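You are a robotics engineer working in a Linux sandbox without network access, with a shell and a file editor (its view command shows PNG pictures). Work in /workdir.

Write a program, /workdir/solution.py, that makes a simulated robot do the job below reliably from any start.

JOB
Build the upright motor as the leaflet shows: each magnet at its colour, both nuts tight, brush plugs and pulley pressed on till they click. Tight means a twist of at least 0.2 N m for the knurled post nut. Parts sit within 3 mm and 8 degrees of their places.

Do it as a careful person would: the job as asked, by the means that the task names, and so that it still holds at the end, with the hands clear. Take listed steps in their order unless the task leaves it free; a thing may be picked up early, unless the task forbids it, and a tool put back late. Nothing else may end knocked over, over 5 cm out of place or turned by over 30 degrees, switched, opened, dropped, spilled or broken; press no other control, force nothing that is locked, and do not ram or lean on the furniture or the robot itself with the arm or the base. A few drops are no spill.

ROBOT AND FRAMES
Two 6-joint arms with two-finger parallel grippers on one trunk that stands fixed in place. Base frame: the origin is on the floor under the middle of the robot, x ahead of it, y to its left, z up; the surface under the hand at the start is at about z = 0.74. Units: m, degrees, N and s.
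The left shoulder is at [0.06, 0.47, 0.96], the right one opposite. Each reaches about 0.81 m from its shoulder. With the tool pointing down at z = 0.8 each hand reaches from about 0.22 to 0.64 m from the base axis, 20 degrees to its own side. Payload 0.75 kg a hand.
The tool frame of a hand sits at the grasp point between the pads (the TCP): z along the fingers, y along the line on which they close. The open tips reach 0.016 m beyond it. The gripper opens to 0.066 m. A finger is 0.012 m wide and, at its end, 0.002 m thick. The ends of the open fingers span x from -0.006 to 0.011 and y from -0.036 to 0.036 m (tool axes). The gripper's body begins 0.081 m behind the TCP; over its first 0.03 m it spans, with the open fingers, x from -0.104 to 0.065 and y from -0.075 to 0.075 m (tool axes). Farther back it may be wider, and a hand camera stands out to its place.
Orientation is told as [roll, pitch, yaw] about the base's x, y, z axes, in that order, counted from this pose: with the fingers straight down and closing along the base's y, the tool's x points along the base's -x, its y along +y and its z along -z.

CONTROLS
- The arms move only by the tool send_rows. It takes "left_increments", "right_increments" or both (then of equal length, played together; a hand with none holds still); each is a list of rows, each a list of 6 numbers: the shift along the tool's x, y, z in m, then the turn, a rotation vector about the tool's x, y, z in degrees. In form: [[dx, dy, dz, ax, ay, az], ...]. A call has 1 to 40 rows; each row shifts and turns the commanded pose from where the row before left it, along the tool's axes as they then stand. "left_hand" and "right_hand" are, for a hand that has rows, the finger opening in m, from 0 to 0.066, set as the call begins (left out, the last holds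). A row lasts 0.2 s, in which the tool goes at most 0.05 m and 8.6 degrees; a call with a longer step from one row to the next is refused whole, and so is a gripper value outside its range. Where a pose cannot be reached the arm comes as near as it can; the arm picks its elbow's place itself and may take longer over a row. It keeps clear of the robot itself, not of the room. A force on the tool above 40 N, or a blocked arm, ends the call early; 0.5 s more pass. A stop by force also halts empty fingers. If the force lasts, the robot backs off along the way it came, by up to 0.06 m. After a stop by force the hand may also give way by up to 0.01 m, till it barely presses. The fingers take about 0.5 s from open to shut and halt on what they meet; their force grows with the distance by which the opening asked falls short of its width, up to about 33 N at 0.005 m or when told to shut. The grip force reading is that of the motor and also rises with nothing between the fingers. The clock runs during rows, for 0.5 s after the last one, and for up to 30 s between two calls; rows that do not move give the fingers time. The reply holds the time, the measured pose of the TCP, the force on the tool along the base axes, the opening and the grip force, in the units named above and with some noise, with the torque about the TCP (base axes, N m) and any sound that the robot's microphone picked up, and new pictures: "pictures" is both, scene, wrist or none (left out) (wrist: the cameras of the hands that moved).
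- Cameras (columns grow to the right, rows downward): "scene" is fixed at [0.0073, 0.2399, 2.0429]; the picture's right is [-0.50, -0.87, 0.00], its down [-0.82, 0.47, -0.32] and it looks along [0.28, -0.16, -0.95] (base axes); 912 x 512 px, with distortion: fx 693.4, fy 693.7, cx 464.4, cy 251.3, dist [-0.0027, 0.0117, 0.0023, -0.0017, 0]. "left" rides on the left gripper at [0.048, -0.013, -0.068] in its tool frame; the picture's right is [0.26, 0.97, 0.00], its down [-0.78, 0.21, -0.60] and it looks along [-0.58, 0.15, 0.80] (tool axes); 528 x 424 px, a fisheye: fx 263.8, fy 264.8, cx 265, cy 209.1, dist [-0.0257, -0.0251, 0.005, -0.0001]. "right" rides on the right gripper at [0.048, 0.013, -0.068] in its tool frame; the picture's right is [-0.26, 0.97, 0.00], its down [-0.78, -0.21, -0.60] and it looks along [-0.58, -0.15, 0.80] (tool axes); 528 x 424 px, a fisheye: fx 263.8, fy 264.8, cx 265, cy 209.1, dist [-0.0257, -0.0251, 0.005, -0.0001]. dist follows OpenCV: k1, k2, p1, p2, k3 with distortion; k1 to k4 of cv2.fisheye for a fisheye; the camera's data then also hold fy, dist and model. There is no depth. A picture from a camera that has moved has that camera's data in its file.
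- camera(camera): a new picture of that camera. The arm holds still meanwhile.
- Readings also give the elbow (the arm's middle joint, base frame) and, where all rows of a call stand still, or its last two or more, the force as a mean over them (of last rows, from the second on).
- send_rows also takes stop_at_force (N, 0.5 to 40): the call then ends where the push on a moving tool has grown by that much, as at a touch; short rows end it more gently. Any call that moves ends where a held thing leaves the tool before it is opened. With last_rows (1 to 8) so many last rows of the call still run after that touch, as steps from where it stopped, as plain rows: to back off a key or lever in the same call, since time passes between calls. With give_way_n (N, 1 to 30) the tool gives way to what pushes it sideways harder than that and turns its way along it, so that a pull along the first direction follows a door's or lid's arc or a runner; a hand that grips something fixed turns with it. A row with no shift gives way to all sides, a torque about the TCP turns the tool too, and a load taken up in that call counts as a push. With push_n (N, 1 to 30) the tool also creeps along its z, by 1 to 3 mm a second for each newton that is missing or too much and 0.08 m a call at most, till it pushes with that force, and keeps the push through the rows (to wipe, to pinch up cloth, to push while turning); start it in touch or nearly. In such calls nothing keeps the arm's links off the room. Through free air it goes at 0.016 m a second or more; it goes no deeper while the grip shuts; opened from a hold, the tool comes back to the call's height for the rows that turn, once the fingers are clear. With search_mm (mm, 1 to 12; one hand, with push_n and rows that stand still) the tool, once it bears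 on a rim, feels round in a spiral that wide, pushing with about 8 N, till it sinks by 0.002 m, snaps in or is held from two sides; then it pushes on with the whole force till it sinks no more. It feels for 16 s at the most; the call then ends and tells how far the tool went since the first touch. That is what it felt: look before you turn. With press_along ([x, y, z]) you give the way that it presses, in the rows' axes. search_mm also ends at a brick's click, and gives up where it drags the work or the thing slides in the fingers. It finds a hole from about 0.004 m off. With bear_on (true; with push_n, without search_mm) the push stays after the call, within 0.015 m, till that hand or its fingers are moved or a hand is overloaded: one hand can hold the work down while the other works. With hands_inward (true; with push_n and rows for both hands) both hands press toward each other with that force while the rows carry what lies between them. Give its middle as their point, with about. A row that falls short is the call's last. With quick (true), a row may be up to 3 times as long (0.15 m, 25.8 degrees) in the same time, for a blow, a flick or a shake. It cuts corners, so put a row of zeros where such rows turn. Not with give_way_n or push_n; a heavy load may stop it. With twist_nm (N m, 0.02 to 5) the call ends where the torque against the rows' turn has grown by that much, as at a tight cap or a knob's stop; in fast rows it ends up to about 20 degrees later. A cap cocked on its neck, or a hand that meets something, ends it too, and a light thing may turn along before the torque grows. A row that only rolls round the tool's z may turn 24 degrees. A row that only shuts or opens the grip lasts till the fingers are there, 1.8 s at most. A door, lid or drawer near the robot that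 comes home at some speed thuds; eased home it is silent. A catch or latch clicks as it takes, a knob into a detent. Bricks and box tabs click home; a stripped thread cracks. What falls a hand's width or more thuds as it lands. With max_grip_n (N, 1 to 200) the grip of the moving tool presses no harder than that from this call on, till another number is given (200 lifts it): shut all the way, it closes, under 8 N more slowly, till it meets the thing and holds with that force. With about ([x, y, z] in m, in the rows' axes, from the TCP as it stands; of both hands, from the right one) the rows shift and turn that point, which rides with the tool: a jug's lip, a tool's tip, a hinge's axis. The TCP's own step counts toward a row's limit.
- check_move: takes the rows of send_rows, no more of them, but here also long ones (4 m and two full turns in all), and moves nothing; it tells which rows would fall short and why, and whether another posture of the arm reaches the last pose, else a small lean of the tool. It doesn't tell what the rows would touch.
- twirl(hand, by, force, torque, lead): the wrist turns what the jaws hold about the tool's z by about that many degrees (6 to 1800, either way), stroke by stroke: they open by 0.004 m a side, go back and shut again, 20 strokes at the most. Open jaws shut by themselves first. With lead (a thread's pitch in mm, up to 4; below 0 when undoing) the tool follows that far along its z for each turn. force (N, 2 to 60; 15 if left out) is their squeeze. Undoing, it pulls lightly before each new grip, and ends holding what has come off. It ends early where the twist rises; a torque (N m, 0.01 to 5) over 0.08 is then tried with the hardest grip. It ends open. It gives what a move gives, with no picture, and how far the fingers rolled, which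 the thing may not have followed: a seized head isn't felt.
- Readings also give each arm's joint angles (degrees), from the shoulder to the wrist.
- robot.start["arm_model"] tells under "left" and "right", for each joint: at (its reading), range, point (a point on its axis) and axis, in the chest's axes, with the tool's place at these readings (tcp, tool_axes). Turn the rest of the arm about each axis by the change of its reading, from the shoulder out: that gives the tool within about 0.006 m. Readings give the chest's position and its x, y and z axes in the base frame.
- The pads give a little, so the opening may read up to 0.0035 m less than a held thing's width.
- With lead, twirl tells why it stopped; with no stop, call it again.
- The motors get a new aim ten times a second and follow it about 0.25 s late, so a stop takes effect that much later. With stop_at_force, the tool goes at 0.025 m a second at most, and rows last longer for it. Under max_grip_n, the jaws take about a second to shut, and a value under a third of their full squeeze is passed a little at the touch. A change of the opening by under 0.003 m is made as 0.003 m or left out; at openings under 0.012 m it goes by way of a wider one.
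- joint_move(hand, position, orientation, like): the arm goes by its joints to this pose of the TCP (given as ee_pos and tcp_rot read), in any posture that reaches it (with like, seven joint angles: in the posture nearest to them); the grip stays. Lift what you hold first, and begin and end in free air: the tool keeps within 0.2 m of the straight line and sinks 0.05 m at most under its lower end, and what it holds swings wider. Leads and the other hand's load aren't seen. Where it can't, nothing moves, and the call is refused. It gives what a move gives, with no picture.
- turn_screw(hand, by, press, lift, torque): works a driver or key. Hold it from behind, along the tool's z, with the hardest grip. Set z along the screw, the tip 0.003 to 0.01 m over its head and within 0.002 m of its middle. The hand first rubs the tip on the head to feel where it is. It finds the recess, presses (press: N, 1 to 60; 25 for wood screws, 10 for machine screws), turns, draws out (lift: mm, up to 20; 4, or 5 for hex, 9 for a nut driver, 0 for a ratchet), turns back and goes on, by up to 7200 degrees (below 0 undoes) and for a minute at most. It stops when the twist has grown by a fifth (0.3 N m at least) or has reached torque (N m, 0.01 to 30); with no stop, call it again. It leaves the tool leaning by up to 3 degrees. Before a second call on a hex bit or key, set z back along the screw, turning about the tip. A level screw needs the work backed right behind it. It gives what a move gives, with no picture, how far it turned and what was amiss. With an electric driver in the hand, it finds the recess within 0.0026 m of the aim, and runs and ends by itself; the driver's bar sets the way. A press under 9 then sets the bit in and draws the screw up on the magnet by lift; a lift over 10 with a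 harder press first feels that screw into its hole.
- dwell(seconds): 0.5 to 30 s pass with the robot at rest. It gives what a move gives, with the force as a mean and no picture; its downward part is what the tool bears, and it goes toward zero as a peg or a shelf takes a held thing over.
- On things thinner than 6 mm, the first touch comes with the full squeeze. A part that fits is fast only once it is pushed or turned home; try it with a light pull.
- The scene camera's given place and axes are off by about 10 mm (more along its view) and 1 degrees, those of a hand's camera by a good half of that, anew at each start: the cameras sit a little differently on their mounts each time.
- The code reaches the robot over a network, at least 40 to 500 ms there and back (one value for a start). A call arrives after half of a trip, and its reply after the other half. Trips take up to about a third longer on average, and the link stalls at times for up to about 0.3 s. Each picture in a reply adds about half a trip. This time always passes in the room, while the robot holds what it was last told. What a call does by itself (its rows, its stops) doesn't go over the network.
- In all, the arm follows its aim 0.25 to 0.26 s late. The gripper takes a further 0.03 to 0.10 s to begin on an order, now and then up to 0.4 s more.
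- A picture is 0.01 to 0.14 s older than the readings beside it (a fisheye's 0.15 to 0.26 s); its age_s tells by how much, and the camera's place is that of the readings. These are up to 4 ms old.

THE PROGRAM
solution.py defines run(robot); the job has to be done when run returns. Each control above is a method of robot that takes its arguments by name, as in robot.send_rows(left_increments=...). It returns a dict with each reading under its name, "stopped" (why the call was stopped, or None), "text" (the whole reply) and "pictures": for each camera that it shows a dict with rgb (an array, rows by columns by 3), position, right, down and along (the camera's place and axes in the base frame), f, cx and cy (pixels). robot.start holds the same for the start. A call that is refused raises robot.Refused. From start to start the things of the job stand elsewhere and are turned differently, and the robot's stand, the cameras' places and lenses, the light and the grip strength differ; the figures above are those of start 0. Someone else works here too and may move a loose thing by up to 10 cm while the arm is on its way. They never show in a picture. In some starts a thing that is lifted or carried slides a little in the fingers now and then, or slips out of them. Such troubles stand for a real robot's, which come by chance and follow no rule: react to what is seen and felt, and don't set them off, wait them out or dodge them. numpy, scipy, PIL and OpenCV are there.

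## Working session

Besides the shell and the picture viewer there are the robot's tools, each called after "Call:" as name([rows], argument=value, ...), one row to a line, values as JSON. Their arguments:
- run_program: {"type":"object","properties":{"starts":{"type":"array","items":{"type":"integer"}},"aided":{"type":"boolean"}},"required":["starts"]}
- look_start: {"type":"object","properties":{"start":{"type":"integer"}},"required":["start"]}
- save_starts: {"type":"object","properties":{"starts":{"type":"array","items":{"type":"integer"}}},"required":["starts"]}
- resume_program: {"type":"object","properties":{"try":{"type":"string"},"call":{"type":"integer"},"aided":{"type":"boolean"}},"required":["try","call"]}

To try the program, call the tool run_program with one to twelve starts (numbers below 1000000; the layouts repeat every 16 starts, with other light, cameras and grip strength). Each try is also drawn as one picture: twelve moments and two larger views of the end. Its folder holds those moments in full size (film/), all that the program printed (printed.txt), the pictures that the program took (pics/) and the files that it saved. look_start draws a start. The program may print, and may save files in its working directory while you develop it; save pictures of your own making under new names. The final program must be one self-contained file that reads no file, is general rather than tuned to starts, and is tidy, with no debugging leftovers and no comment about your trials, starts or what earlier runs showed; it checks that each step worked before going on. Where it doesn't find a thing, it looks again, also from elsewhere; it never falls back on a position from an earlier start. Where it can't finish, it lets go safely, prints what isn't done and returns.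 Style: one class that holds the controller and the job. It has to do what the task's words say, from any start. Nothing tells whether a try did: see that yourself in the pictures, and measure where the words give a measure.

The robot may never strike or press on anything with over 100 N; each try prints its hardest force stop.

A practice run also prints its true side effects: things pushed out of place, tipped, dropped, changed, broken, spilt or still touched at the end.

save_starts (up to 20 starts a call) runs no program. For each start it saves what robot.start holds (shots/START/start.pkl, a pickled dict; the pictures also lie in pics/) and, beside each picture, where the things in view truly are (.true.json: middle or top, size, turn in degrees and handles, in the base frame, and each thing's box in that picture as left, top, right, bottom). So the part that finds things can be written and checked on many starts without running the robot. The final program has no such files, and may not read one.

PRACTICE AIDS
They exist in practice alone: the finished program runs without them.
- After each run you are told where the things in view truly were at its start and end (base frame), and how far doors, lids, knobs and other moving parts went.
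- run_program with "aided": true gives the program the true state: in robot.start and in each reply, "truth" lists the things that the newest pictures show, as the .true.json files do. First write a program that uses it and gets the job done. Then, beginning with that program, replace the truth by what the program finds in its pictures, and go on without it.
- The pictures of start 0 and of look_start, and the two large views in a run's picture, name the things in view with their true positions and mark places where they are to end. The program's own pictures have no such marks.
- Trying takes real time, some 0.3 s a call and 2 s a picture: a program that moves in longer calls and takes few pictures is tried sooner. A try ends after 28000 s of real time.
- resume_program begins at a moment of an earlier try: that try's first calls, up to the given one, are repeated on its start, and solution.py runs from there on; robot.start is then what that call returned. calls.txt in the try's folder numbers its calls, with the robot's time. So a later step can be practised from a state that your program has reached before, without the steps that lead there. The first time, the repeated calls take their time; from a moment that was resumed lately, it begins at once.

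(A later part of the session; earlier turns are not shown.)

```bash
cd /workdir && cat src/c_vision.py
```

```text
# ------------------------------------------------------------------ vision

CELL, MARGIN = 1.5, 48


def make_view(picture):
    """A hand camera's picture, with its pose and the (body, pose) pairs that stand in front of it."""
    smooth = cv2.GaussianBlur(picture['rgb'].astype(np.float32), (0, 0), 0.6)
    return Record(lens=picture, smooth=smooth, camera=np.eye(4), obstacles=[])


def project(view, points):
    lens, p = view.lens, apply(invert(view.camera), points)
    k, off_axis = lens['dist'], length(p[..., :2]) + 1e-12
    angle = np.minimum(np.arctan2(off_axis, p[..., 2]), 1.3)
    a = angle * angle
    scale = angle * (1 + a * (k[0] + a * (k[1] + a * (k[2] + a * k[3])))) / off_axis
    return np.stack([lens['f'] * p[..., 0] * scale + lens['cx'], lens['fy'] * p[..., 1] * scale + lens['cy']], -1)


def in_picture(view, pixels, margin=4):
    rows, columns = view.smooth.shape[:2]
    u, v = pixels[..., 0], pixels[..., 1]
    return ((u > margin) & (v > margin) & (u < columns - 1 - margin) & (v < rows - 1 - margin)
            & (np.hypot(u - view.lens['cx'], v - view.lens['cy']) < view.lens['f'] - 4 - margin))


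def in_sight(view, points, others=(), pad=0.4):
    seen = in_picture(view, project(view, points))
    for body, pose in [*view.obstacles, *others]:
        back = invert(pose)
        seen[seen] = ~hidden(body, apply(back, points[seen]), apply(back, view.camera[:3, 3]), pad)
    return seen


def colours_at(view, pixels):
    grid = pixels.reshape(len(pixels), -1, 2).astype(np.float32)
    found = cv2.remap(view.smooth, grid[..., 0], grid[..., 1], cv2.INTER_LINEAR, borderMode=cv2.BORDER_REPLICATE)
    return found.reshape(*pixels.shape[:-1], 3)


def visible_edges(view, body, pose, others=()):
    """Points on the edges in sight, their pixels, their normals in the picture and their weights."""
    eye = apply(invert(pose), view.camera[:3, 3])
    edges = outline(body, eye)
    edges = edges[~hidden(body, edges[:, :3], eye)]
    edges = edges[in_sight(view, apply(pose, edges[:, :3]), others)]
    points = apply(pose, edges[:, :3])
    pixels = project(view, points)
    along = (project(view, points + 0.05 * edges[:, 3:6] @ pose[:3, :3].T) - pixels) / 0.05
    scale = length(along) + 1e-9
    return points, pixels, along[:, ::-1] * [1, -1] / scale[:, None], edges[:, 6] * np.minimum(scale / 1.5, 1)


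def hue_first(colours):
    return (colours - 0.75 * colours.mean(-1, keepdims=True)).astype(np.float32)


def nearest_edges(view, pixels, normals, reach, vivid=False):
    """Distance along each normal to the best edge in the picture, and that edge's strength."""
    steps = np.arange(-reach - 1.5, reach + 1.51, 0.5)
    across = pixels[:, None] + steps[None, :, None] * normals[:, None]
    profile = sum(colours_at(view, across + k * (normals[:, ::-1] * [-1, 1])[:, None]) for k in (-1, 0, 1)) / 3
    profile = hue_first(profile) if vivid else profile
    slope, steps = length(profile[:, 4:] - profile[:, :-4]) / 2, steps[2:-2]
    middle = slope[:, 1:-1]
    peak = (middle >= slope[:, :-2]) & (middle > slope[:, 2:]) & (middle > 3)
    merit = np.where(peak, np.minimum(middle, 30) ** 0.7 * np.exp(-0.5 * (steps[1:-1] / (0.7 * reach)) ** 2), 0)
    i, k = np.arange(len(pixels)), merit.argmax(1) + 1
    a, b, c = slope[i, k - 1], slope[i, k], slope[i, k + 1]
    distance = steps[k] + np.clip(0.25 * (a - c) / np.minimum(a - 2 * b + c, -1e-6), -0.25, 0.25)
    return distance, np.where(merit.max(1) > 0, b, 0)


def edge_maps(view, blur, vivid):
    """Edge strength in eight directions, blurred by so many pixels."""
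    image = hue_first(view.smooth) if vivid else view.smooth
    gx, gy = (cv2.Sobel(image, cv2.CV_32F, *order, scale=1 / 8) for order in ((1, 0), (0, 1)))
    xx, yy, xy = (gx * gx).sum(2), (gy * gy).sum(2), (gx * gy).sum(2)
    strength = np.sqrt(xx + yy)
    strength = np.clip((strength - 1.5) / (strength + 6), 0, 1)
    maps = [(strength * (np.maximum(((xx - yy) * c + 2 * xy * s) / (xx + yy + 1e-6), 0) ** 2 - 0.2))
            for c, s in (polar(1, 45 * k).astype(np.float32) for k in range(8))]
    return np.stack([cv2.GaussianBlur(m, (0, 0), blur) for m in maps])


def search(view, body, poses, shifts, blur, others=(), samples=100):
    """Each of the poses under the shift that matches the picture best, the best match first."""
    maps, matches = edge_maps(view, blur, body[0].vivid), []
    for pose in poses:
        found, scores = visible_edges(view, body, pose, others), np.zeros(len(shifts))
        if len(found[0]) > 5:
            stride = -(-len(found[0]) // samples)
            points, _, normals, weights = (a[::stride] for a in found)
            way = np.round(np.arctan2(normals[:, 1], normals[:, 0]) * 8 / np.pi).astype(int) % 8
            pixels = project(view, points + shifts[:, None])
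            inside = in_picture(view, pixels)
            u, v = np.moveaxis(np.where(inside[..., None], pixels + 0.5, 0).astype(int), -1, 0)
            scores = (maps[way, v, u] * inside) @ weights / (weights.sum() + 5 / stride)
        matches.append((scores.max(), shift(*shifts[scores.argmax()]) @ pose))
    return [pose for _, pose in sorted(matches, key=lambda match: -match[0])]


def fit(views, body, pose, spread, others=(), frame=None, prior=None, reaches=(4, 3, 2, 2)):
    """Fits a body's edges to the pictures. Spread is how far it may lie from the prior, along and about the frame.

    The result tells the pose, the share of the edges that were found there, and the weight of those in sight.
    """
    prior = pose if prior is None else prior
    frame = prior if frame is None else frame
    back, stiffness = invert(frame), 1 / np.square(spread, dtype=float)
    state = to_six(back @ pose @ invert(prior) @ frame)
    result = Record(pose=pose, support=0.0, seen=0.0)
    for reach in reaches:
        rows = [np.zeros((0, 9))]
        for view in views:
            points, pixels, normals, weights = visible_edges(view, body, result.pose, others)
            if len(points):
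                gain = np.stack([((project(view, points + 0.05 * axis) - pixels) * normals).sum(1) / 0.05
                                 for axis in frame[:3, :3].T], 1)
                rows.append(np.c_[gain, np.radians(np.cross(apply(back, points) - state[:3], gain)),
                                  np.transpose(nearest_edges(view, pixels, normals, reach, body[0].vivid)), weights])
        rows = np.vstack(rows)
        if len(rows) < 6:
            return Record(pose=result.pose, support=0.0, seen=0.0)
        gain, (distance, strength, weights) = rows[:, :6], rows[:, 6:].T
        step = np.zeros(6)
        for scale in reach / np.arange(1, 5):
            trust = weights * np.minimum(strength, 16) / 16 / (1 + ((distance - gain @ step) / scale) ** 2)
            step = np.linalg.solve(gain.T @ (gain * trust[:, None]) + np.diag(stiffness),
                                   gain.T @ (trust * distance) - stiffness * state)
        state = to_six(shift(*(state[:3] + step[:3])) @ from_six([0, 0, 0, *step[3:]]) @ from_six([0, 0, 0, *state[3:]]))
        matched = (strength > 4) * np.exp(-((distance - gain @ step) / 1.1) ** 4)
        result = Record(pose=frame @ from_six(state) @ back @ prior, support=weights @ matched / weights.sum(),
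                        seen=weights.sum())
    return result


def best_fit(views, body, poses, spread, others=(), **options):
    return max((fit(views, body, pose, spread, others, **options) for pose in poses),
               key=lambda found: found.support * found.seen / (found.seen + 10))


def table_map(view, corner, size, cell, height):
    """The picture laid onto a level plane: log colours by cell, and which cells are in sight."""
    x, y = np.meshgrid(*(corner[i] + cell * np.arange(size[i]) for i in (0, 1)), indexing='ij')
    points = np.stack([x, y, np.full(x.shape, height)], -1)
    coarse = points[1::3, 1::3]
    seen = in_sight(view, coarse.reshape(-1, 3), pad=1.5).reshape(coarse.shape[:2]).astype(np.float32)
    return np.log(colours_at(view, project(view, points)) + 6), cv2.resize(seen, x.shape[::-1]) > 0.99


def edge_plan(views, corner, size, height):
    """The pictures' edges laid onto a level plane and averaged, as complex numbers with twice their direction."""
    total, count = 0, 0.3
    for view in views:
        image, seen = table_map(view, corner, size, CELL, height)
        slopes = cv2.Sobel(image, cv2.CV_32F, 0, 1, scale=1 / 8) + 1j * cv2.Sobel(image, cv2.CV_32F, 1, 0, scale=1 / 8)
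        edges, eye = (slopes ** 2).sum(-1), view.camera[:3, 3] - [*corner, height]
        squares = np.add.outer(*((CELL * np.arange(size[i]) - eye[i]) ** 2 for i in (0, 1))) + eye[2] ** 2
        weight = (seen * (250 ** 2 / squares) ** 2).astype(np.float32)
        total, count = total + weight * edges / (np.abs(edges) + 0.1 ** 2), count + weight
    return np.pad(total / count, MARGIN)


def match_on_plan(plan_at, body, pose):
    """How well a body's edges, seen from above, match the plans when it is shifted to each of their cells."""
    eye = apply(invert(pose), [0, 0, 1e4])
    edges = outline(body, eye)
    edges = edges[~hidden(body, edges[:, :3], eye)]
    ways = edges[:, 3:6] @ pose[:2, :3].T @ [1, 1j]
    level = np.flatnonzero(np.abs(ways) > 0.7)
    level, total = level[::len(level) // 60 + 1], 0
    for (x, y, z), way in zip(apply(pose, edges[level, :3]), ways[level]):
        plan, (i, j) = plan_at(2 * round(z / 2)), np.round([x / CELL, y / CELL]).astype(int) + MARGIN
        total = total - (plan[i:i - 2 * MARGIN, j:j - 2 * MARGIN] * np.complex64(way.conjugate() ** 2)).real
    return total / len(level)


def tint(view, body, pose, others=()):
    """A body's colour against the table around it, in logs; None where too little of it is in sight."""
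    skin, eye = skin_of(body), apply(invert(pose), view.camera[:3, 3])
    middle = skin.mean(0)
    points = apply(pose, skin + (middle - skin) / length(middle - skin)[:, None] * 0.9)
    points = points[in_sight(view, points, others) & ~hidden(body, skin, eye)]
    around = apply(pose, middle) * [1, 1, 0] + lattice((100, 100, 0), (10, 10, 1)) + [0, 0, apply(pose, skin)[:, 2].min()]
    around = around[in_sight(view, around, others)]
    if min(len(points), len(around)) > 12:
        return np.subtract(*(np.median(np.log(colours_at(view, project(view, p)) + 6), 0) for p in (points, around)))
    return None


def foot_pattern(yaw, cell):
    """The foot from above, in log colours against the table."""
    span = int(84 / cell)
    x, y, _ = np.moveaxis(apply(turn('z', -yaw), cell * lattice((span, span, 0), (1, 1, 1))), -1, 0)
    pattern = np.ones((len(x), 3))
    pattern[(abs(x) < 45) & (abs(y) < 65)] = 0.4, 0.63, 0.77
    pattern[np.hypot(x, y) < 25] = 0.35
    pattern[np.hypot(x + 25, y - 45) < 12] = 1.1, 0.42, 0.5
    pattern[np.hypot(x + 25, y + 45) < 12] = 0.35, 0.55, 1.3
    pattern[(abs(x + 37) < 5) & (abs(y) < 26)] = 0.95, 0.85, 0.5
    return np.log(pattern).reshape(2 * span + 1, 2 * span + 1, 3)


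def spot_foot(view, table, riders=()):
    """Finds the foot, with these bodies on it, anywhere on the table, in a picture whose pose may be some degrees off."""
    corner, cell = np.array([120.0, -450.0]), 3.0
    image, seen = table_map(view, corner, (220, 300), cell, table + PLATE_TOP)
    image[~seen] = np.median(image[seen], 0)
    guesses = []
    for yaw in range(0, 360, 10):
        pattern = hue_first(foot_pattern(yaw, cell))
        match = cv2.matchTemplate(hue_first(image), pattern, cv2.TM_CCOEFF_NORMED)
        at = np.unravel_index(match.argmax(), match.shape)
        guesses.append((match.max(), shift(*(corner + cell * np.add(at, len(pattern) // 2)), table) @ turn('z', yaw)))
    guess = max(guesses, key=lambda found: found[0])[1]
    sight = (guess[:3, 3] - view.camera[:3, 3]) / length(guess[:3, 3] - view.camera[:3, 3])
    shifts = (lattice((7, 7, 0), (1.4, 1.4, 1))[None] + np.outer(np.arange(-24, 25, 6), sight)[:, None]).reshape(-1, 3)
    poses = [guess @ from_six([0, 0, 0, *angles]) for angles in lattice((4, 4, 6), (4, 4, 3))]
    pose = search(view, FOOT, poses, shifts, 1.5, [(body, guess @ seat) for body, seat in riders], samples=70)[0]
    return refit_foot(view, pose, 5, [(body, pose @ seat) for body, seat in riders])


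def refit_foot(view, pose, doubt, others=()):
    """Fits the foot from a pose that is off by about so many mm."""
    pose = search(view, FOOT, [pose], lattice((doubt,) * 3, (doubt / 5,) * 3), 1.2, others)[0]
    return fit([view], FOOT, pose, [doubt] * 3 + [doubt / 2] * 3, others, reaches=(4, 3, 3, 2, 2))


def locate_camera(picture, nominal, opening):
    """The camera's true pose on the tool, from where the fingers appear in its picture."""
    view, body = make_view(picture), fingers(opening)
    pose = search(view, body, [invert(nominal)], lattice((18,) * 3, (1.2,) * 3), 2.0, samples=70)[0]
    found = fit([view], body, pose, [10] * 3 + [1.5] * 3, frame=np.eye(4), prior=invert(nominal), reaches=(6, 4, 3, 2, 2))
    return invert(found.pose)
```

```bash
cd /workdir && cat src/e_control.py
```

```text
# ------------------------------------------------------------------ the controller and the job

WIDE_OPEN = 66.0
DECK_FRONT, DECK_TOP = 173.0, 866.0
JOINT_OFFSET_SPREAD = np.array([2.0, 1, 1, 3, 2, 3])
JOINT_STIFFNESS = np.array([43, 265, 227, 78, 37, 10.4])  # N m a radian
JOINT_READINESS = np.array([0.12, 0.08, 1, 1, 1, 1])  # waist and shoulder hardly follow small steps
SET_DOWN_COST = 5.0
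NUT_OPENING = 36.0


def glancing(tools):
    """The cost of watching the fingertips from so low that distances along the table are hard to tell."""
    return (np.maximum(np.degrees(np.arccos(-tools[..., 2, :3] @ SIGHT)) - 45, 0) / 15) ** 2


def cheapest_chain(start, table, seat):
    """Stances (station, carry, place) from the start to the seat, with up to two stops on the table between."""
    relay = table.costs.min(2)
    remaining, onward = [seat.costs.min((1, 2))], []
    for _ in range(2):
        onward.append(relay + remaining[-1][:, None])
        remaining.append((relay + onward[-1].min(0)).min(1) + SET_DOWN_COST)
    totals = start.costs.min((1, 2)) + np.array(remaining)
    if totals.min() == np.inf:
        return None
    stops, carry = np.unravel_index(totals.argmin(), totals.shape)
    chain = [(start, carry, 0)]
    for costs in onward[:stops][::-1]:
        place = (relay[carry] + costs.min(0)).argmin()
        chain += [(table, carry, place), (table, costs[:, place].argmin(), place)]
        carry = chain[-1][1]
    return chain + [(seat, carry, 0)]


class MotorBuilder:
    """Drives both arms and puts the motor together. A step that goes wrong raises a RuntimeError."""

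    def __init__(self, robot):
        self.robot, self.reply = robot, robot.start
        self.table, self.foot, self.area = 740.0, None, None
        self.oriented, self.surveys, self.sightings = False, 0, []
        self.clicked = False
        self.parts = {name: Record(name=name, kind=kind, seat=seat, mouths=mouths, pose=None, last_seen=None, fitted=False)
                      for name, kind, seat, mouths in (*STEPS, ('parts block', BLOCK, None, None))}
        self.arms = {}
        chest = shift(*np.multiply(robot.start['chest position'], 1000))
        for hand in HANDS:
            shoulder = apply(chest, np.multiply(robot.start['arm_model'][hand]['point'][1], 1000))
            self.arms[hand] = Record(shoulder=shoulder, offsets=np.zeros(6), command=self.reading(hand),
                                     mount=self.camera_mount(hand), held=None, parked=False)

    # ---------------------------------------------------------- readings

    def reading(self, hand):
        pose = shift(*np.multiply(self.reply[hand + '_ee_pos'], 1000))
        pose[:3, :3] = Rotation.from_euler('xyz', self.reply[hand + '_tcp_rot'], degrees=True).as_matrix()
        return pose @ POINTING_DOWN

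    def angles(self, hand):
        """The joint angles as the motors read them."""
        return joints(self.arms[hand].shoulder, self.reading(hand))

    def aims(self, hand):
        """The joint angles as they are commanded."""
        return joints(self.arms[hand].shoulder, self.arms[hand].command)

    def tool(self, hand):
        """Where the tool truly is."""
        arm = self.arms[hand]
        return forward(arm.shoulder, self.angles(hand) + arm.offsets)

    def carried(self, hand):
        """The true pose of what the hand holds."""
        return self.tool(hand) @ invert(self.arms[hand].held.grip)

    def opening(self, hand):
        return 1000 * self.reply[hand + '_gripper_width']

    def camera_mount(self, hand):
        """The camera's true pose on the tool."""
        picture = self.reply['pictures'][hand]
        camera = shift(*np.multiply(picture['position'], 1000))
        camera[:3, :3] = Rotation.from_matrix(np.transpose([picture[k] for k in ('right', 'down', 'along')])).as_matrix()
        return locate_camera(picture, invert(self.reading(hand)) @ camera, self.opening(hand))

    def look(self, hand):
        self.send(hand, [], pictures='wrist')
        view = make_view(self.reply['pictures'][hand])
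        view.hand, view.angles, view.jaws = hand, self.angles(hand), fingers(self.opening(hand))
        return self.situate(view)

    def situate(self, view):
        """Sets where a picture was taken from, by what is now known of the arm."""
        arm = self.arms[view.hand]
        tool = forward(arm.shoulder, view.angles + arm.offsets)
        view.camera, view.obstacles = tool @ arm.mount, [(view.jaws, tool)]
        return view

    # ---------------------------------------------------------- motion

    def play(self, hand, rows, end, opening=None, **options):
        """Plays rows that lead the command to the pose end. Tells why the robot stopped them, if it did."""
        arm = self.arms[hand]
        options[hand + '_increments'] = (np.array(rows, float) / [1000, 1000, 1000, 1, 1, 1]).tolist()
        if opening is not None:
            options[hand + '_hand'] = float(np.clip(opening, 0, WIDE_OPEN)) / 1000
        try:
            self.reply = self.robot.send_rows(**options)
        except self.robot.Refused as refusal:
            raise RuntimeError(f'a move was refused: {refusal}') from refusal
        stopped = self.reply['stopped']
        arm.command, arm.parked = self.reading(hand) if stopped else end, False
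        self.clicked |= any(sound in str(self.reply.get('heard')) for sound in ('snap', 'click'))
        self.debug('stopped', None, None, None, stopped) if stopped else None
        self.debug('heard', None, None, None, self.reply['heard']) if self.reply.get('heard') else None
        self.debug('reach', None, None, None, [l for l in self.reply['text'].split('\n') if 'reach' in l]) if 'out of reach' in self.reply['text'] else None
        if arm.held and self.opening(hand) < max(arm.held.width - 5, 1):
            part, arm.held = arm.held, None
            self.squeeze(hand, part.width + 5)
            self.lose(part, self.tool(hand), 'is not between the fingers any more')
        return stopped

    def send(self, hand, path, rest=1, may_stop=False, **options):
        """Plays a path of joint angles, given as the motors are to read them. Tells whether it ran to its end."""
        arm = self.arms[hand]
        waypoints, commands = [arm.command, *(forward(arm.shoulder, q) for q in path)], []
        for a, b in zip(waypoints, waypoints[1:]):
            step = to_six(invert(a) @ b)
            count = int(max(length(step[:3]) / 45, length(step[3:]) / 8)) + 1
            commands += [blend(a, b, (i + 1) / count) for i in range(count)]
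        commands += waypoints[-1:] * rest
        for first in range(0, len(commands), 40):
            rows, reached = [], arm.command
            for command in commands[first:first + 40]:
                step = to_six(invert(reached) @ command)
                rows.append(np.r_[step[:3].round(1), step[3:].round(2)])  # as the robot rounds them
                reached = reached @ from_six(rows[-1])
            stopped = self.play(hand, rows, reached, **options)
            if stopped and not may_stop:
                raise RuntimeError(f'the {hand} arm was {stopped}')
            if stopped:
                return False
        return True

    def roll(self, hand, angle, step, wait=0, **options):
        """Turns the wrist alone, after waiting some rows for the fingers. Tells why it was stopped, if it was."""
        q, count = self.aims(hand), int(abs(angle) / step) + 1
        each = round(angle / count, 2)
        stopped = self.play(hand, [[0] * 6] * wait + [[0, 0, 0, 0, 0, each]] * count,
                            self.arms[hand].command @ turn('z', each * count), **options)
        if stopped:
            self.send(hand, [np.r_[q[:5], self.angles(hand)[5]]], rest=0, may_stop=True)
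        return stopped

    def squeeze(self, hand, opening, **options):
        self.send(hand, [], rest=4, opening=opening, **options)

    def reachable(self, hand, tool, reach=590):
        """The pose, drawn toward the shoulder as far as is needed to reach it."""
        wrist = apply(tool, [0, 0, -WRIST_TO_TCP]) - self.arms[hand].shoulder
        spare = min(np.sqrt(reach ** 2 - wrist[2] ** 2) / length(wrist[:2]) - 1, 0)
        return shift(*(spare * wrist[:2])) @ tool

    def aloft(self, hand, tool):
        """The pose, raised until the hand and what it holds pass over everything on the table."""
        points = skin_of(fingers(WIDE_OPEN) + HOUSING)
        held = self.arms[hand].held
        if held:
            points = np.vstack([points, apply(invert(held.grip), held.kind.skin)])
        return self.reachable(hand, shift(z=max(self.table + 132 - apply(tool, points)[:, 2].min(), 0)) @ tool)

    def travel(self, hand, goal, opening=None, rest=1):
        """Goes up, across and down to a true pose. The fingers take a new opening only when they are up."""
        arm = self.arms[hand]

        def upright_way(tool):
            heights = np.arange(0, self.aloft(hand, tool)[2, 3] - tool[2, 3], 14)
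            return [joints(arm.shoulder, self.reachable(hand, shift(z=z) @ tool, 594)) - arm.offsets for z in heights]

        start = self.tool(hand)
        ends = [joints(arm.shoulder, self.aloft(hand, tool)) for tool in (start, goal)]
        count = int(np.abs(ends[1] - ends[0]) @ [1 / 3, 1 / 5, 1 / 5, 1 / 9, 1 / 9, 1 / 9]) + 2
        across = [joints(arm.shoulder, self.aloft(hand, forward(arm.shoulder, q))) - arm.offsets
                  for q in np.linspace(*ends, count)]
        up = upright_way(start)[1:] + across[:1]
        if opening is not None and len(up) > 1:
            self.send(hand, up, rest=0)
            up = []
        self.send(hand, up + across + upright_way(goal)[::-1], rest=rest, opening=opening)

    def park(self, hand):
        side = HANDS[hand]
        if not self.arms[hand].parked:
            self.travel(hand, shift(300, side * 420, self.table + 260) @ turn('z', -side * 12) @ POINTING_DOWN, rest=0)
            self.arms[hand].parked = True

    def make_way_for(self, hand):
        for other in HANDS:
            if other != hand:
                self.park(other)

    def nearer_hand(self, pose):
        return min(HANDS, key=lambda hand: length(pose[:2, 3] - self.arms[hand].shoulder[:2]))

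    def look_at(self, hand, place, distance, bearing=0, slant=25, roll=0):
        """Takes a picture from the shoulder's side that has a place on the table in its clear part."""
        arm, target = self.arms[hand], np.array([max(place[0], 240), place[1], self.table])
        facing = turn('z', heading(target - arm.shoulder) + HANDS[hand] * bearing)
        for lean in range(slant - 20, 50, 3):
            tool = facing @ turn('y', -lean) @ turn('z', roll) @ POINTING_DOWN
            sight = apply(tool @ turn('y', -20), [0, 0, distance])
            tool[:3, 3] = target - sight - apply(tool, arm.mount[:3, 3])
            tool[:3, 3] += sight / sight[2] * max(self.table + 155 - tool[2, 3], 0)
            if length(apply(tool, [0, 0, -WRIST_TO_TCP]) - arm.shoulder) < 575:
                break
        self.make_way_for(hand)
        self.travel(hand, tool, WIDE_OPEN)
        return self.look(hand)

    # ---------------------------------------------------------- fine motion

    def glide(self, hand, goal, pace=8.0, **options):
        """Moves straight to a true pose, taking the joints' present lag along."""
        shoulder, start = self.arms[hand].shoulder, self.tool(hand)
        lag = self.aims(hand) - joints(shoulder, start)
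        way = to_six(invert(start) @ goal)
        count = int(max(length(way[:3]) / pace, length(way[3:]) / 5)) + 1
        shares = np.linspace(0, 1, count + 1)[1:]
        self.send(hand, [joints(shoulder, blend(start, goal, share)) + lag for share in shares], **options)

    def lift(self, hand, height):
        self.glide(hand, self.reachable(hand, shift(z=height) @ self.tool(hand), 596), pace=5)

    def settle(self, hand, goal, tolerance=1.2, tries=5, point=FINGERTIP):
        """Corrects the arm in free air until a point on the tool is where it lies in a true pose."""
        arm = self.arms[hand]
        for _ in range(tries):
            off = to_six(invert(goal @ shift(*point)) @ self.tool(hand) @ shift(*point))
            if length(off[:3]) < tolerance and length(off[3:5]) < 1 and abs(off[5]) < tolerance / 2:
                return
            if length(off[:3]) < 4 and length(off[3:5]) < 1:
                self.bounce(hand, self.steer(hand, self.aims(hand), point, -0.7 * goal[:3, :3] @ off[:3], -0.7 * off[5]))
            else:
                self.bounce(hand, self.aims(hand) + 0.8 * (joints(arm.shoulder, goal) - arm.offsets - self.angles(hand)))
        self.debug('unsettled', None, None, None, to_six(invert(goal @ shift(*point)) @ self.tool(hand) @ shift(*point)))

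    def steer(self, hand, q, point, way, spin=0.0):
        """Joint angles that move a point on the tool a short way and spin the tool, by the joints that follow best."""
        shoulder = self.arms[hand].shoulder
        at = forward(shoulder, q) @ shift(*point)
        rates = np.transpose([to_six(invert(at) @ forward(shoulder, q + 0.01 * unit) @ shift(*point)) for unit in np.eye(6)])
        wanted = np.r_[way @ at[:3, :3] * 4 / max(length(way), 4), spin]
        return q + JOINT_READINESS * np.linalg.lstsq(100 * rates[[0, 1, 2, 5]] * JOINT_READINESS, wanted, rcond=None)[0]

    def bounce(self, hand, q, height=22.0):
        """Comes down onto the joint angles from above, which takes up the play and repeats better than a small step."""
        shoulder = self.arms[hand].shoulder
        up = joints(shoulder, self.reachable(hand, shift(z=height) @ forward(shoulder, q), 600)) - q
        self.send(hand, [q + share * up for share in (1, 1, 1, 0.7, 0.45, 0.3, 0.15, 0)], give_way_n=30)

    def loaded(self, hand, q, point, force):
        """Joint aims that make the arm, stopped at the angles q, press down with a force at a point on the tool."""
        shoulder = self.arms[hand].shoulder
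        levers = [apply(forward(shoulder, q + 0.01 * unit) - forward(shoulder, q), point)[2] for unit in np.eye(6)]
        return q - np.degrees(force * np.array(levers) / np.radians(10) / JOINT_STIFFNESS)

    # ---------------------------------------------------------- planning

    def strain(self, hand, tools):
        """How awkward tool poses are for an arm; infinite where it cannot work."""
        shoulder = self.arms[hand].shoulder
        q, reach = joints(shoulder, tools), length(tools[..., :3, 3] - WRIST_TO_TCP * tools[..., :3, 2] - shoulder)
        cost = ((np.maximum(reach - 550, 0) / 25) ** 2 + (np.maximum(40 - q[..., 4], 0) / 15) ** 2
                + (q[..., 3] / 100) ** 2 + (q[..., 5] / 130) ** 2 + 7.5 * (1 + tools[..., 2, 2]) + 30 * tools[..., 2, 1] ** 2)
        lowest = (tools[..., 2, :3] @ HOUSING_CORNERS.T).min(-1) + tools[..., 2, 3]
        works = ((reach < 592) & (reach > 250) & (q[..., 4] > 18) & (q[..., 4] < 118) & (np.abs(q[..., 3]) < 130)
                 & (np.abs(q[..., 5]) < 165) & (lowest > self.table + 10))
        return np.where(works, cost, np.inf)

    def scenery(self, without=None):
        """The bodies that stand on the table, with their poses."""
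        return [(FOOT, self.foot)] + [(part.kind.body, part.pose) for part in self.parts.values()
                                      if part is not without and part.pose is not None]

    def cloud(self, without):
        return np.vstack([apply(pose, skin_of(body)) for body, pose in self.scenery(without)])

    def crowding(self, hand, tool, opening, cloud):
        """The cost of having the hand so near to the robot's own body and to other things."""
        arm, jaws = self.arms[hand], fingers(opening)
        points = apply(forward(arm.shoulder, joints(arm.shoulder, tool) - arm.offsets), skin_of(jaws + HOUSING))
        if ((points[:, 0] < DECK_FRONT) & (points[:, 2] < DECK_TOP)).any():
            return np.inf
        room = min(clearance(jaws, tool, cloud), clearance(HOUSING, tool, cloud) - 4)
        return np.inf if room < 1.2 else (max(7 - room, 0) / 2.5) ** 2

    def free_opening(self, hand, tool, part):
        """How wide the fingers can open round a part without coming near anything else."""
        cloud = self.cloud(part)
        openings = [min(part.width + spare, WIDE_OPEN) for spare in (26, 20, 15, 11, 8, 5)]
        return min(openings, key=lambda opening: min(self.crowding(hand, tool, opening, cloud), 20 + opening)
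                   - opening * (0.125 - abs(tool[2, 1])))

    def free_places(self, part, rest):
        """The part's poses in this rest on bare table, within the area that the parts came from."""
        radius = length(apply(rest, part.kind.skin)[:, :2]).max()
        spots = self.foot[:2, 3] + lattice((300, 300), (30, 30))
        spots = spots[self.area.find_simplex(spots) >= 0]
        spots = spots[KDTree(self.cloud(part)[:, :2]).query(spots)[0] > radius + 25]
        yaws = (0,) if turns_freely(part.kind, rest) else range(0, 360, 20)
        return [shift(*spot, self.table) @ turn('z', yaw) @ rest for spot in spots for yaw in yaws]

    def route(self, part, rest):
        """The next carry of a part: to its seat, or to a place on the table, in this rest, from which it gets there.

        The chain of stances is chosen by strain; crowding, which takes longer to reckon, is added for those chosen.
        """
        kind, cloud = part.kind, self.cloud(part)
        carries = list(carries_for(kind, tilt(part.pose) > 45))

        def station(poses, rise, spare, inexact):
            costs = [np.maximum(*(self.strain(carry.hand, shift(z=z) @ poses @ carry.grip) for z in (0, rise)))
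                     + (0 if carry.exact else inexact) for carry in carries]
            return Record(poses=poses, costs=np.array(costs), spare=spare, checked=set())

        places = self.free_places(part, rest)
        start = station(equivalents(kind, [part.pose], range(-32, 33, 8)), 40, 8, 1)
        table = station(equivalents(kind, places), 40, 10, 1) if places else start
        seat = station(equivalents(kind, [shift(z=3) @ self.foot @ part.seat]), part.mouths[0].height - part.seat[2, 3] + 11,
                       5, np.inf)
        seat.costs += [glancing(seat.poses @ carry.grip) for carry in carries]
        settled = False
        while not settled:
            chain, settled = cheapest_chain(start, table, seat), True
            if not chain:
                return None
            for stop, i, place in chain:
                stance, carry = (i, place, stop.costs[i, place].argmin()), carries[i]
                if stance not in stop.checked:
                    tool = stop.poses[stance[1:]] @ carry.grip
                    stop.costs[stance] += self.crowding(carry.hand, tool, carry.width + stop.spare, cloud)
                    stop.checked.add(stance)
                    settled = False
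        plan = carries[chain[0][1]]
        plan.start, plan.end = (stop.poses[place, stop.costs[i, place].argmin()] for stop, i, place in chain[:2])
        plan.seat = invert(self.foot) @ shift(z=-3) @ plan.end if chain[1][0] is seat else None
        self.debug('route', None, None, None, (part.name, [(carries[c].hand[0], round(float(stop.costs[c, p].min()), 1)) for stop, c, p in chain], tilt(plan.start @ plan.grip @ POINTING_DOWN), tilt(plan.end @ plan.grip @ POINTING_DOWN), plan.width))
        return plan

    def plan_carry(self, part):
        """Plans for a part. Where that cannot be taken, a loose one of the same kind takes its turn."""
        twins = [other for other in self.parts.values()
                 if other.kind is part.kind and other is not part and other.pose is not None and not other.fitted]
        for twin in (part, *twins):
            part.pose, twin.pose = twin.pose, part.pose
            for rest in sorted(part.kind.rests, key=lambda pose: length(pose[2, :3] - part.pose[2, :3])):
                plan = self.route(part, rest)
                if plan:
                    return plan
        raise RuntimeError(f'no arm can take the {part.name} to its place')

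    def stance_over(self, part, point, opening):
        """The hand and tool pose that most easily bring the fingers' toe to a true point on a fitted part."""
        cloud, best = self.cloud(part), (np.inf, None, None)
        options = [(hand, shift(*point) @ turn('z', bearing) @ turn('y', -lean) @ POINTING_DOWN @ shift(*-TOE))
                   for hand in HANDS for bearing in range(0, 360, 15) for lean in range(0, 31, 5)]
        for cost, hand, tool in sorted(((self.strain(*option), *option) for option in options), key=lambda row: row[0]):
            if cost < best[0]:
                best = min(best, (cost + self.crowding(hand, tool, opening, cloud), hand, tool), key=lambda row: row[0])
        if best[1] is None:
            raise RuntimeError(f'no arm can reach the {part.name} on the motor')
        return best[1:]
```

```bash
cd /workdir && cat src/f_seeing.py
```

```text
    # ---------------------------------------------------------- finding things

    def debug(self, *a): pass

    def note_sighting(self, view, pose):
        """Adds a view of the foot, then solves for the foot's place and for both arms' joint offsets."""
        self.sightings.append((view.hand, view.angles, invert(view.camera) @ pose))

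        def unpack(x):
            return shift(*x[:3]) @ turn('z', x[3]), {'left': x[4:10], 'right': x[10:]}

        def errors(x):
            foot, offsets = unpack(x)
            found = [(x[2] - 740) / 3, x[4:10] / JOINT_OFFSET_SPREAD, x[10:] / JOINT_OFFSET_SPREAD]
            for hand, q, seen in self.sightings:
                arm = self.arms[hand]
                error = to_six(invert(foot) @ forward(arm.shoulder, q + offsets[hand]) @ arm.mount @ seen)
                found.append(error / [0.5, 0.5, 0.5, 0.25, 0.25, 0.2])
            return np.hstack(found)

        start = np.r_[pose[:3, 3], heading(pose[:2, 0]), self.arms['left'].offsets, self.arms['right'].offsets]
        foot, offsets = unpack(least_squares(errors, start, loss='soft_l1', f_scale=2).x)
        self.move_motor(foot)
        self.table = foot[2, 3]
        for hand in HANDS:
            self.arms[hand].offsets = offsets[hand]

    def move_motor(self, foot):
        for part in self.parts.values():
            if part.fitted:
                part.pose = foot @ invert(self.foot) @ part.pose
        self.foot = foot

    def find_foot(self, hand):
        middle = np.array([430, 0]) if self.foot is None else self.foot[:2, 3]
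        for offset in ((0, 0), (0, 130), (0, -130), (-100, 0), (100, 0)):
            view = self.look_at(hand, middle + offset, 290)
            found = spot_foot(view, self.table, [(part.kind.body, part.seat) for part in self.parts.values() if part.fitted])
            if self.foot is not None:
                found = max(found, refit_foot(view, self.foot, 8, self.scenery()[1:]), key=lambda fitted: fitted.support)
            self.debug('spot', None, FOOT, found, hand)
            if found.support > 0.6 and found.seen > 100:
                self.note_sighting(view, found.pose)
                return view
        raise RuntimeError('the motor foot is nowhere to be seen')

    def survey(self, hand):
        """Pictures of this arm's side of the table. Those that show the foot tell how far the joints lie from their readings."""
        round_foot = [((0, 0), 235, 0, 35, 50), ((0, 0), 235, 0, 35, -50), ((0, 0), 240, -20, 45, 0), ((0, 0), 240, 20, 25, 0)]
        veer = (0, 25, -25)[self.surveys % 3]
        round_table = [((x, HANDS[hand] * y), 250, 0, 17 + x // 20, veer)
                       for x, y in ((140, 60), (-140, 30), (-150, 130), (-140, 230), (0, 230), (140, 220))]
        views = [self.find_foot(hand)]
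        for offset, *stance in round_foot + round_table:
            views.append(self.look_at(hand, self.foot[:2, 3] + offset, *stance))
            found = refit_foot(views[-1], self.foot, 8, self.scenery()[1:])
            self.debug('calibrate', None, FOOT, found, to_six(invert(self.foot) @ found.pose))
            if found.support > 0.7 - 0.08 * self.parts['ring'].fitted and found.seen > 100:
                self.note_sighting(views[-1], found.pose)
        if sum(sighting[0] == hand for sighting in self.sightings) < 5:
            raise RuntimeError('the motor foot is not seen in one place from all sides')
        return views

    def get_bearings(self):
        """Calibrates both arms and finds all loose parts."""
        loose = [part for part in self.parts.values() if not part.fitted]
        for part in loose:
            part.pose = part.last_seen = None
        self.oriented, self.sightings = False, []
        views = self.survey('right') + self.survey('left')
        self.spot_parts([self.situate(view) for view in views], loose, self.foot[:2, 3] + [15, 15], (230, 315))
        self.oriented, self.surveys = True, self.surveys + 1
        if self.area is None:
            places = [pose[:2, 3] for _, pose in self.scenery()]
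            self.area = Delaunay(np.vstack([places, self.foot[:2, 3] + lattice((100, 150), (100, 150))]))

    def spot_parts(self, views, parts, middle, span):
        """Finds loose parts within a span round a place: the large ones first, and each in its usual rest first."""
        corner, size = middle - span, (2 * np.array(span) / CELL).astype(int)
        plan_at = cache(lambda height: edge_plan(views, corner, size, self.table + height))
        for usual, part in product((True, False), sorted(parts, key=lambda part: -len(part.kind.skin))):
            kind, others = part.kind, self.scenery()
            rests = kind.rests[:1] + [shift(z=kind.sunk)] * bool(kind.sunk) if usual else kind.rests[1:]
            if part.pose is not None or not rests:
                continue
            free = np.ones(size, np.float32)
            for body, pose in others:
                if body is not BLOCK.body:
                    cells = ((apply(pose, skin_of(body))[:, :2] - corner) / CELL).astype(np.int32)
                    cv2.fillConvexPoly(free, cv2.convexHull(cells[:, ::-1].copy()), 0)
            found = max((examine(views, kind, shift(*corner, self.table) @ pose, others)
                         for rest in rests for pose in likely_places(plan_at, free, kind, rest)), key=lambda rated: rated.merit)
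            self.debug('spotted', None, None, found, (part.name, found.merit, apply(invert(self.foot) @ found.pose, kind.middle), tilt(found.pose)))
            if found.merit > 0.48:
                part.pose = found.pose

    def lose(self, part, near, how):
        part.pose, part.last_seen, part.fitted = None, near, False
        raise RuntimeError(f'the {part.name} {how}')

    def find(self, part):
        """Makes sure that the foot and this part are known, and looks for what has gone astray."""
        for lost in self.parts.values():
            if self.oriented and lost.last_seen is not None:
                hand, near, lost.last_seen = self.nearer_hand(lost.last_seen), lost.last_seen[:2, 3], None
                views = [self.look_at(hand, near + offset, 225, slant=20)
                         for offset in ((50, 60), (50, -60), (-60, -60), (-60, 60))]
                self.spot_parts(views, [lost], near, (150, 150))
        if part.pose is None or not self.oriented:
            self.get_bearings()
        if part.pose is None:
            raise RuntimeError(f'the {part.name} is nowhere to be seen')

    # ---------------------------------------------------------- measuring from near by

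    def refit_loose(self, part, view, doubt):
        """Fits a loose part that lies within so many mm of where it was last seen."""
        others, middle = self.scenery(part), shift(*apply(part.pose, part.kind.middle))
        yaws = (0,) if turns_freely(part.kind, part.pose) else range(-9, 10, 3)
        poses = [middle @ turn('z', yaw) @ invert(middle) @ part.pose for yaw in yaws]
        poses = search(view, part.kind.body, poses, lattice((doubt, doubt, 0), (doubt / 10, doubt / 10, 1)), 1.2, others)
        return fit_resting([view], part.kind, poses[:3], others)

    def confirm(self, part, view, doubt):
        """Measures a loose part anew. Seen from low down, a small shift is rather put down to the table's height."""
        found = self.refit_loose(part, view, doubt)
        self.debug('rest', view, part.kind.body, found, (part.name, to_six(invert(part.pose) @ found.pose)))
        if found.support < 0.55:
            self.lose(part, part.pose, 'is not where it was')
        before, now = (apply(pose, part.kind.middle) for pose in (part.pose, found.pose))
        sight = now - view.camera[:3, 3]
        trust = sight / np.square([doubt / 4, doubt / 4, 0.7])
        part.pose = shift(*sight * (trust @ (before - now)) / (trust @ sight)) @ found.pose

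    def confirm_neighbours(self, part, view):
        """Checks that the loose things in plain sight round a part have not been moved."""
        for other in self.parts.values():
            if other is not part and other.pose is not None and not other.fitted:
                skin = apply(other.pose, other.kind.skin)
                if length(skin.mean(0) - view.camera[:3, 3]) < 260 and in_sight(view, skin, self.scenery(other)).mean() > 0.8:
                    found = self.refit_loose(other, view, 6)
                    self.debug('neighbour', None, None, found, other.name)
                    if found.support < 0.35:
                        self.lose(other, other.pose, 'is not where it was')

    def refit_held(self, hand, view):
        """Measures how the part sits between the fingers, in which it only turns when it has struck something.

        The picture tells little of its distance, so that is kept unless the part has slid up or down.
        """
        arm, tool = self.arms[hand], self.tool(hand)
        part, expected, others = arm.held, self.carried(hand), self.scenery()
        body, pivot = part.kind.body, tool @ shift(*FINGERTIP) @ turn('y', heading(SIGHT[::-2]))
        angles, play = (range(-18, 19, 3), 2) if part.struck else ((0,), 0.05)

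        def change(found):
            return to_six(invert(pivot) @ found.pose @ invert(expected) @ pivot)

        def merit(found):
            return found.seen * (found.support - 0.3 - length(change(found) * [1, 2, 1, 0.5, 0.5, 0.5]) / 90)

        poses = [pivot @ turn('y', angle) @ invert(pivot) @ expected for angle in angles]
        poses = search(view, body, poses, lattice((5, 2, 8), (0.5, 0.5, 1)) @ pivot[:3, :3].T, 1.0, others)
        found = max((fit([view], body, pose, [1.5, 0.5, 1.5, play + 0.3, play, play + 0.5], others, frame=pivot)
                     for pose in (expected, *poses[:5])), key=merit)
        moved, up = change(found)[:3] - [0, 0, part.illusion], pivot[2, :3]
        trust = up / np.square([0.4, 2, 1.2])
        slide = trust @ moved / (trust @ up)
        slide *= slide < -2.2 or part.struck and slide > 2.2
        found = fit([view], body, found.pose, [1.5, 0.5, 0.1, play + 0.3, play, play + 0.5], others, frame=pivot,
                    prior=shift(z=slide) @ expected)
        self.debug('held', view, body, found, (change(found), 'loose', moved, 'slide', slide))
        if found.support > 0.5:
            part.grip = invert(found.pose) @ tool
            part.illusion = np.clip(part.illusion + 0.5 * (moved[2] - slide * up[2]), -2, 2)
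        view.obstacles.append((body, self.carried(hand)))
        return found.support > 0.5

    def refit_motor(self, view):
        """Measures the foot anew, and takes the fitted parts along with it."""
        others = self.scenery()[1:]
        level = shift(*self.foot[:2, 3], self.table) @ turn('z', heading(self.foot[:2, 0]))
        for doubt, yaws in ((4, (0,)), (24, range(-15, 16, 3))):
            shifts = lattice((doubt, doubt, 0), (doubt / 16, doubt / 16, 1))
            pose = search(view, FOOT, [level @ turn('z', yaw) for yaw in yaws], shifts, 1.2, others)[0]
            found = fit([view], FOOT, pose, [2, 2, 0.3, 0.05, 0.05, 1], others)
            self.debug('foot', view if found.support < 0.7 else None, FOOT, found, to_six(invert(self.foot) @ found.pose))
            if found.seen < 50:
                return
            if found.support > 0.6:
                self.move_motor(found.pose)
                return
        if found.support < 0.45 and found.seen > 100:
            self.oriented = False
            raise RuntimeError('the motor foot is not where it was')

    def refit_host(self, part, view):
        """Measures how a fitted part lies within its play."""
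        seat, others = self.foot @ part.seat, self.scenery(part)
        play, lean = (0.2, 3) if part.kind is ARMATURE else (1, 0)
        poses = [seat @ from_six([0, 0, 0, *angles]) for angles in lattice((lean, lean, 0), (1, 1, 1))]
        poses = search(view, part.kind.body, poses, lattice((2 * play, 2 * play, 0), (0.4, 0.4, 1)), 1.0, others)
        spread = [play, play, 0.3, lean + 0.05, lean + 0.05, 1 if part.kind is BRIDGE else 0.01]
        found = best_fit([view], part.kind.body, [part.pose, *poses[:3]], spread, others, prior=seat)
        self.debug('host', view, part.kind.body, found, (part.name, to_six(invert(seat) @ found.pose)))
        if found.support > 0.6 and found.seen > 40:
            part.pose = found.pose

    def gap_under(self, part, view):
        """Measures how far above its seat a part stands in the motor; infinite if it is not seen there."""
        self.refit_motor(view)
        seat, others = self.foot @ part.seat, self.scenery(part)
        poses = [search(view, part.kind.body, [shift(z=z) @ seat], lattice((2, 2, 1), (0.5, 0.5, 1)), 1.0, others)[0]
                 for z in (0, 3, 6, 9)]
        spread = [0.4, 0.4, 3, 2, 2, 0.01 if part.kind.spins is ALL_ROUND else 4]
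        found = best_fit([view], part.kind.body, poses, spread, others, prior=seat)
        self.debug('placed', view, part.kind.body, found, to_six(invert(seat) @ found.pose))
        if found.support < 0.55 or found.seen < 20 or not lines_up(part.kind, seat, found.pose):
            return np.inf
        part.pose = found.pose
        return found.pose[2, 3] - seat[2, 3]

    def check_seated(self, hand, part, proud):
        """Checks from where the hand is, and if need be from elsewhere, that a part is down on its seat."""
        gap = self.gap_under(part, self.look(hand))
        for bearing in (-15, 20):
            if gap > proud + 2.6:
                gap = min(gap, self.gap_under(part, self.look_at(hand, self.foot[:2, 3], 215, bearing, 40)))
        if gap == np.inf:
            self.lose(part, self.foot, 'is not on its seat')
        if gap > proud + 2.6:
            part.fitted = False
            raise RuntimeError(f'the {part.name} stands {gap:.0f} mm above its seat')
```

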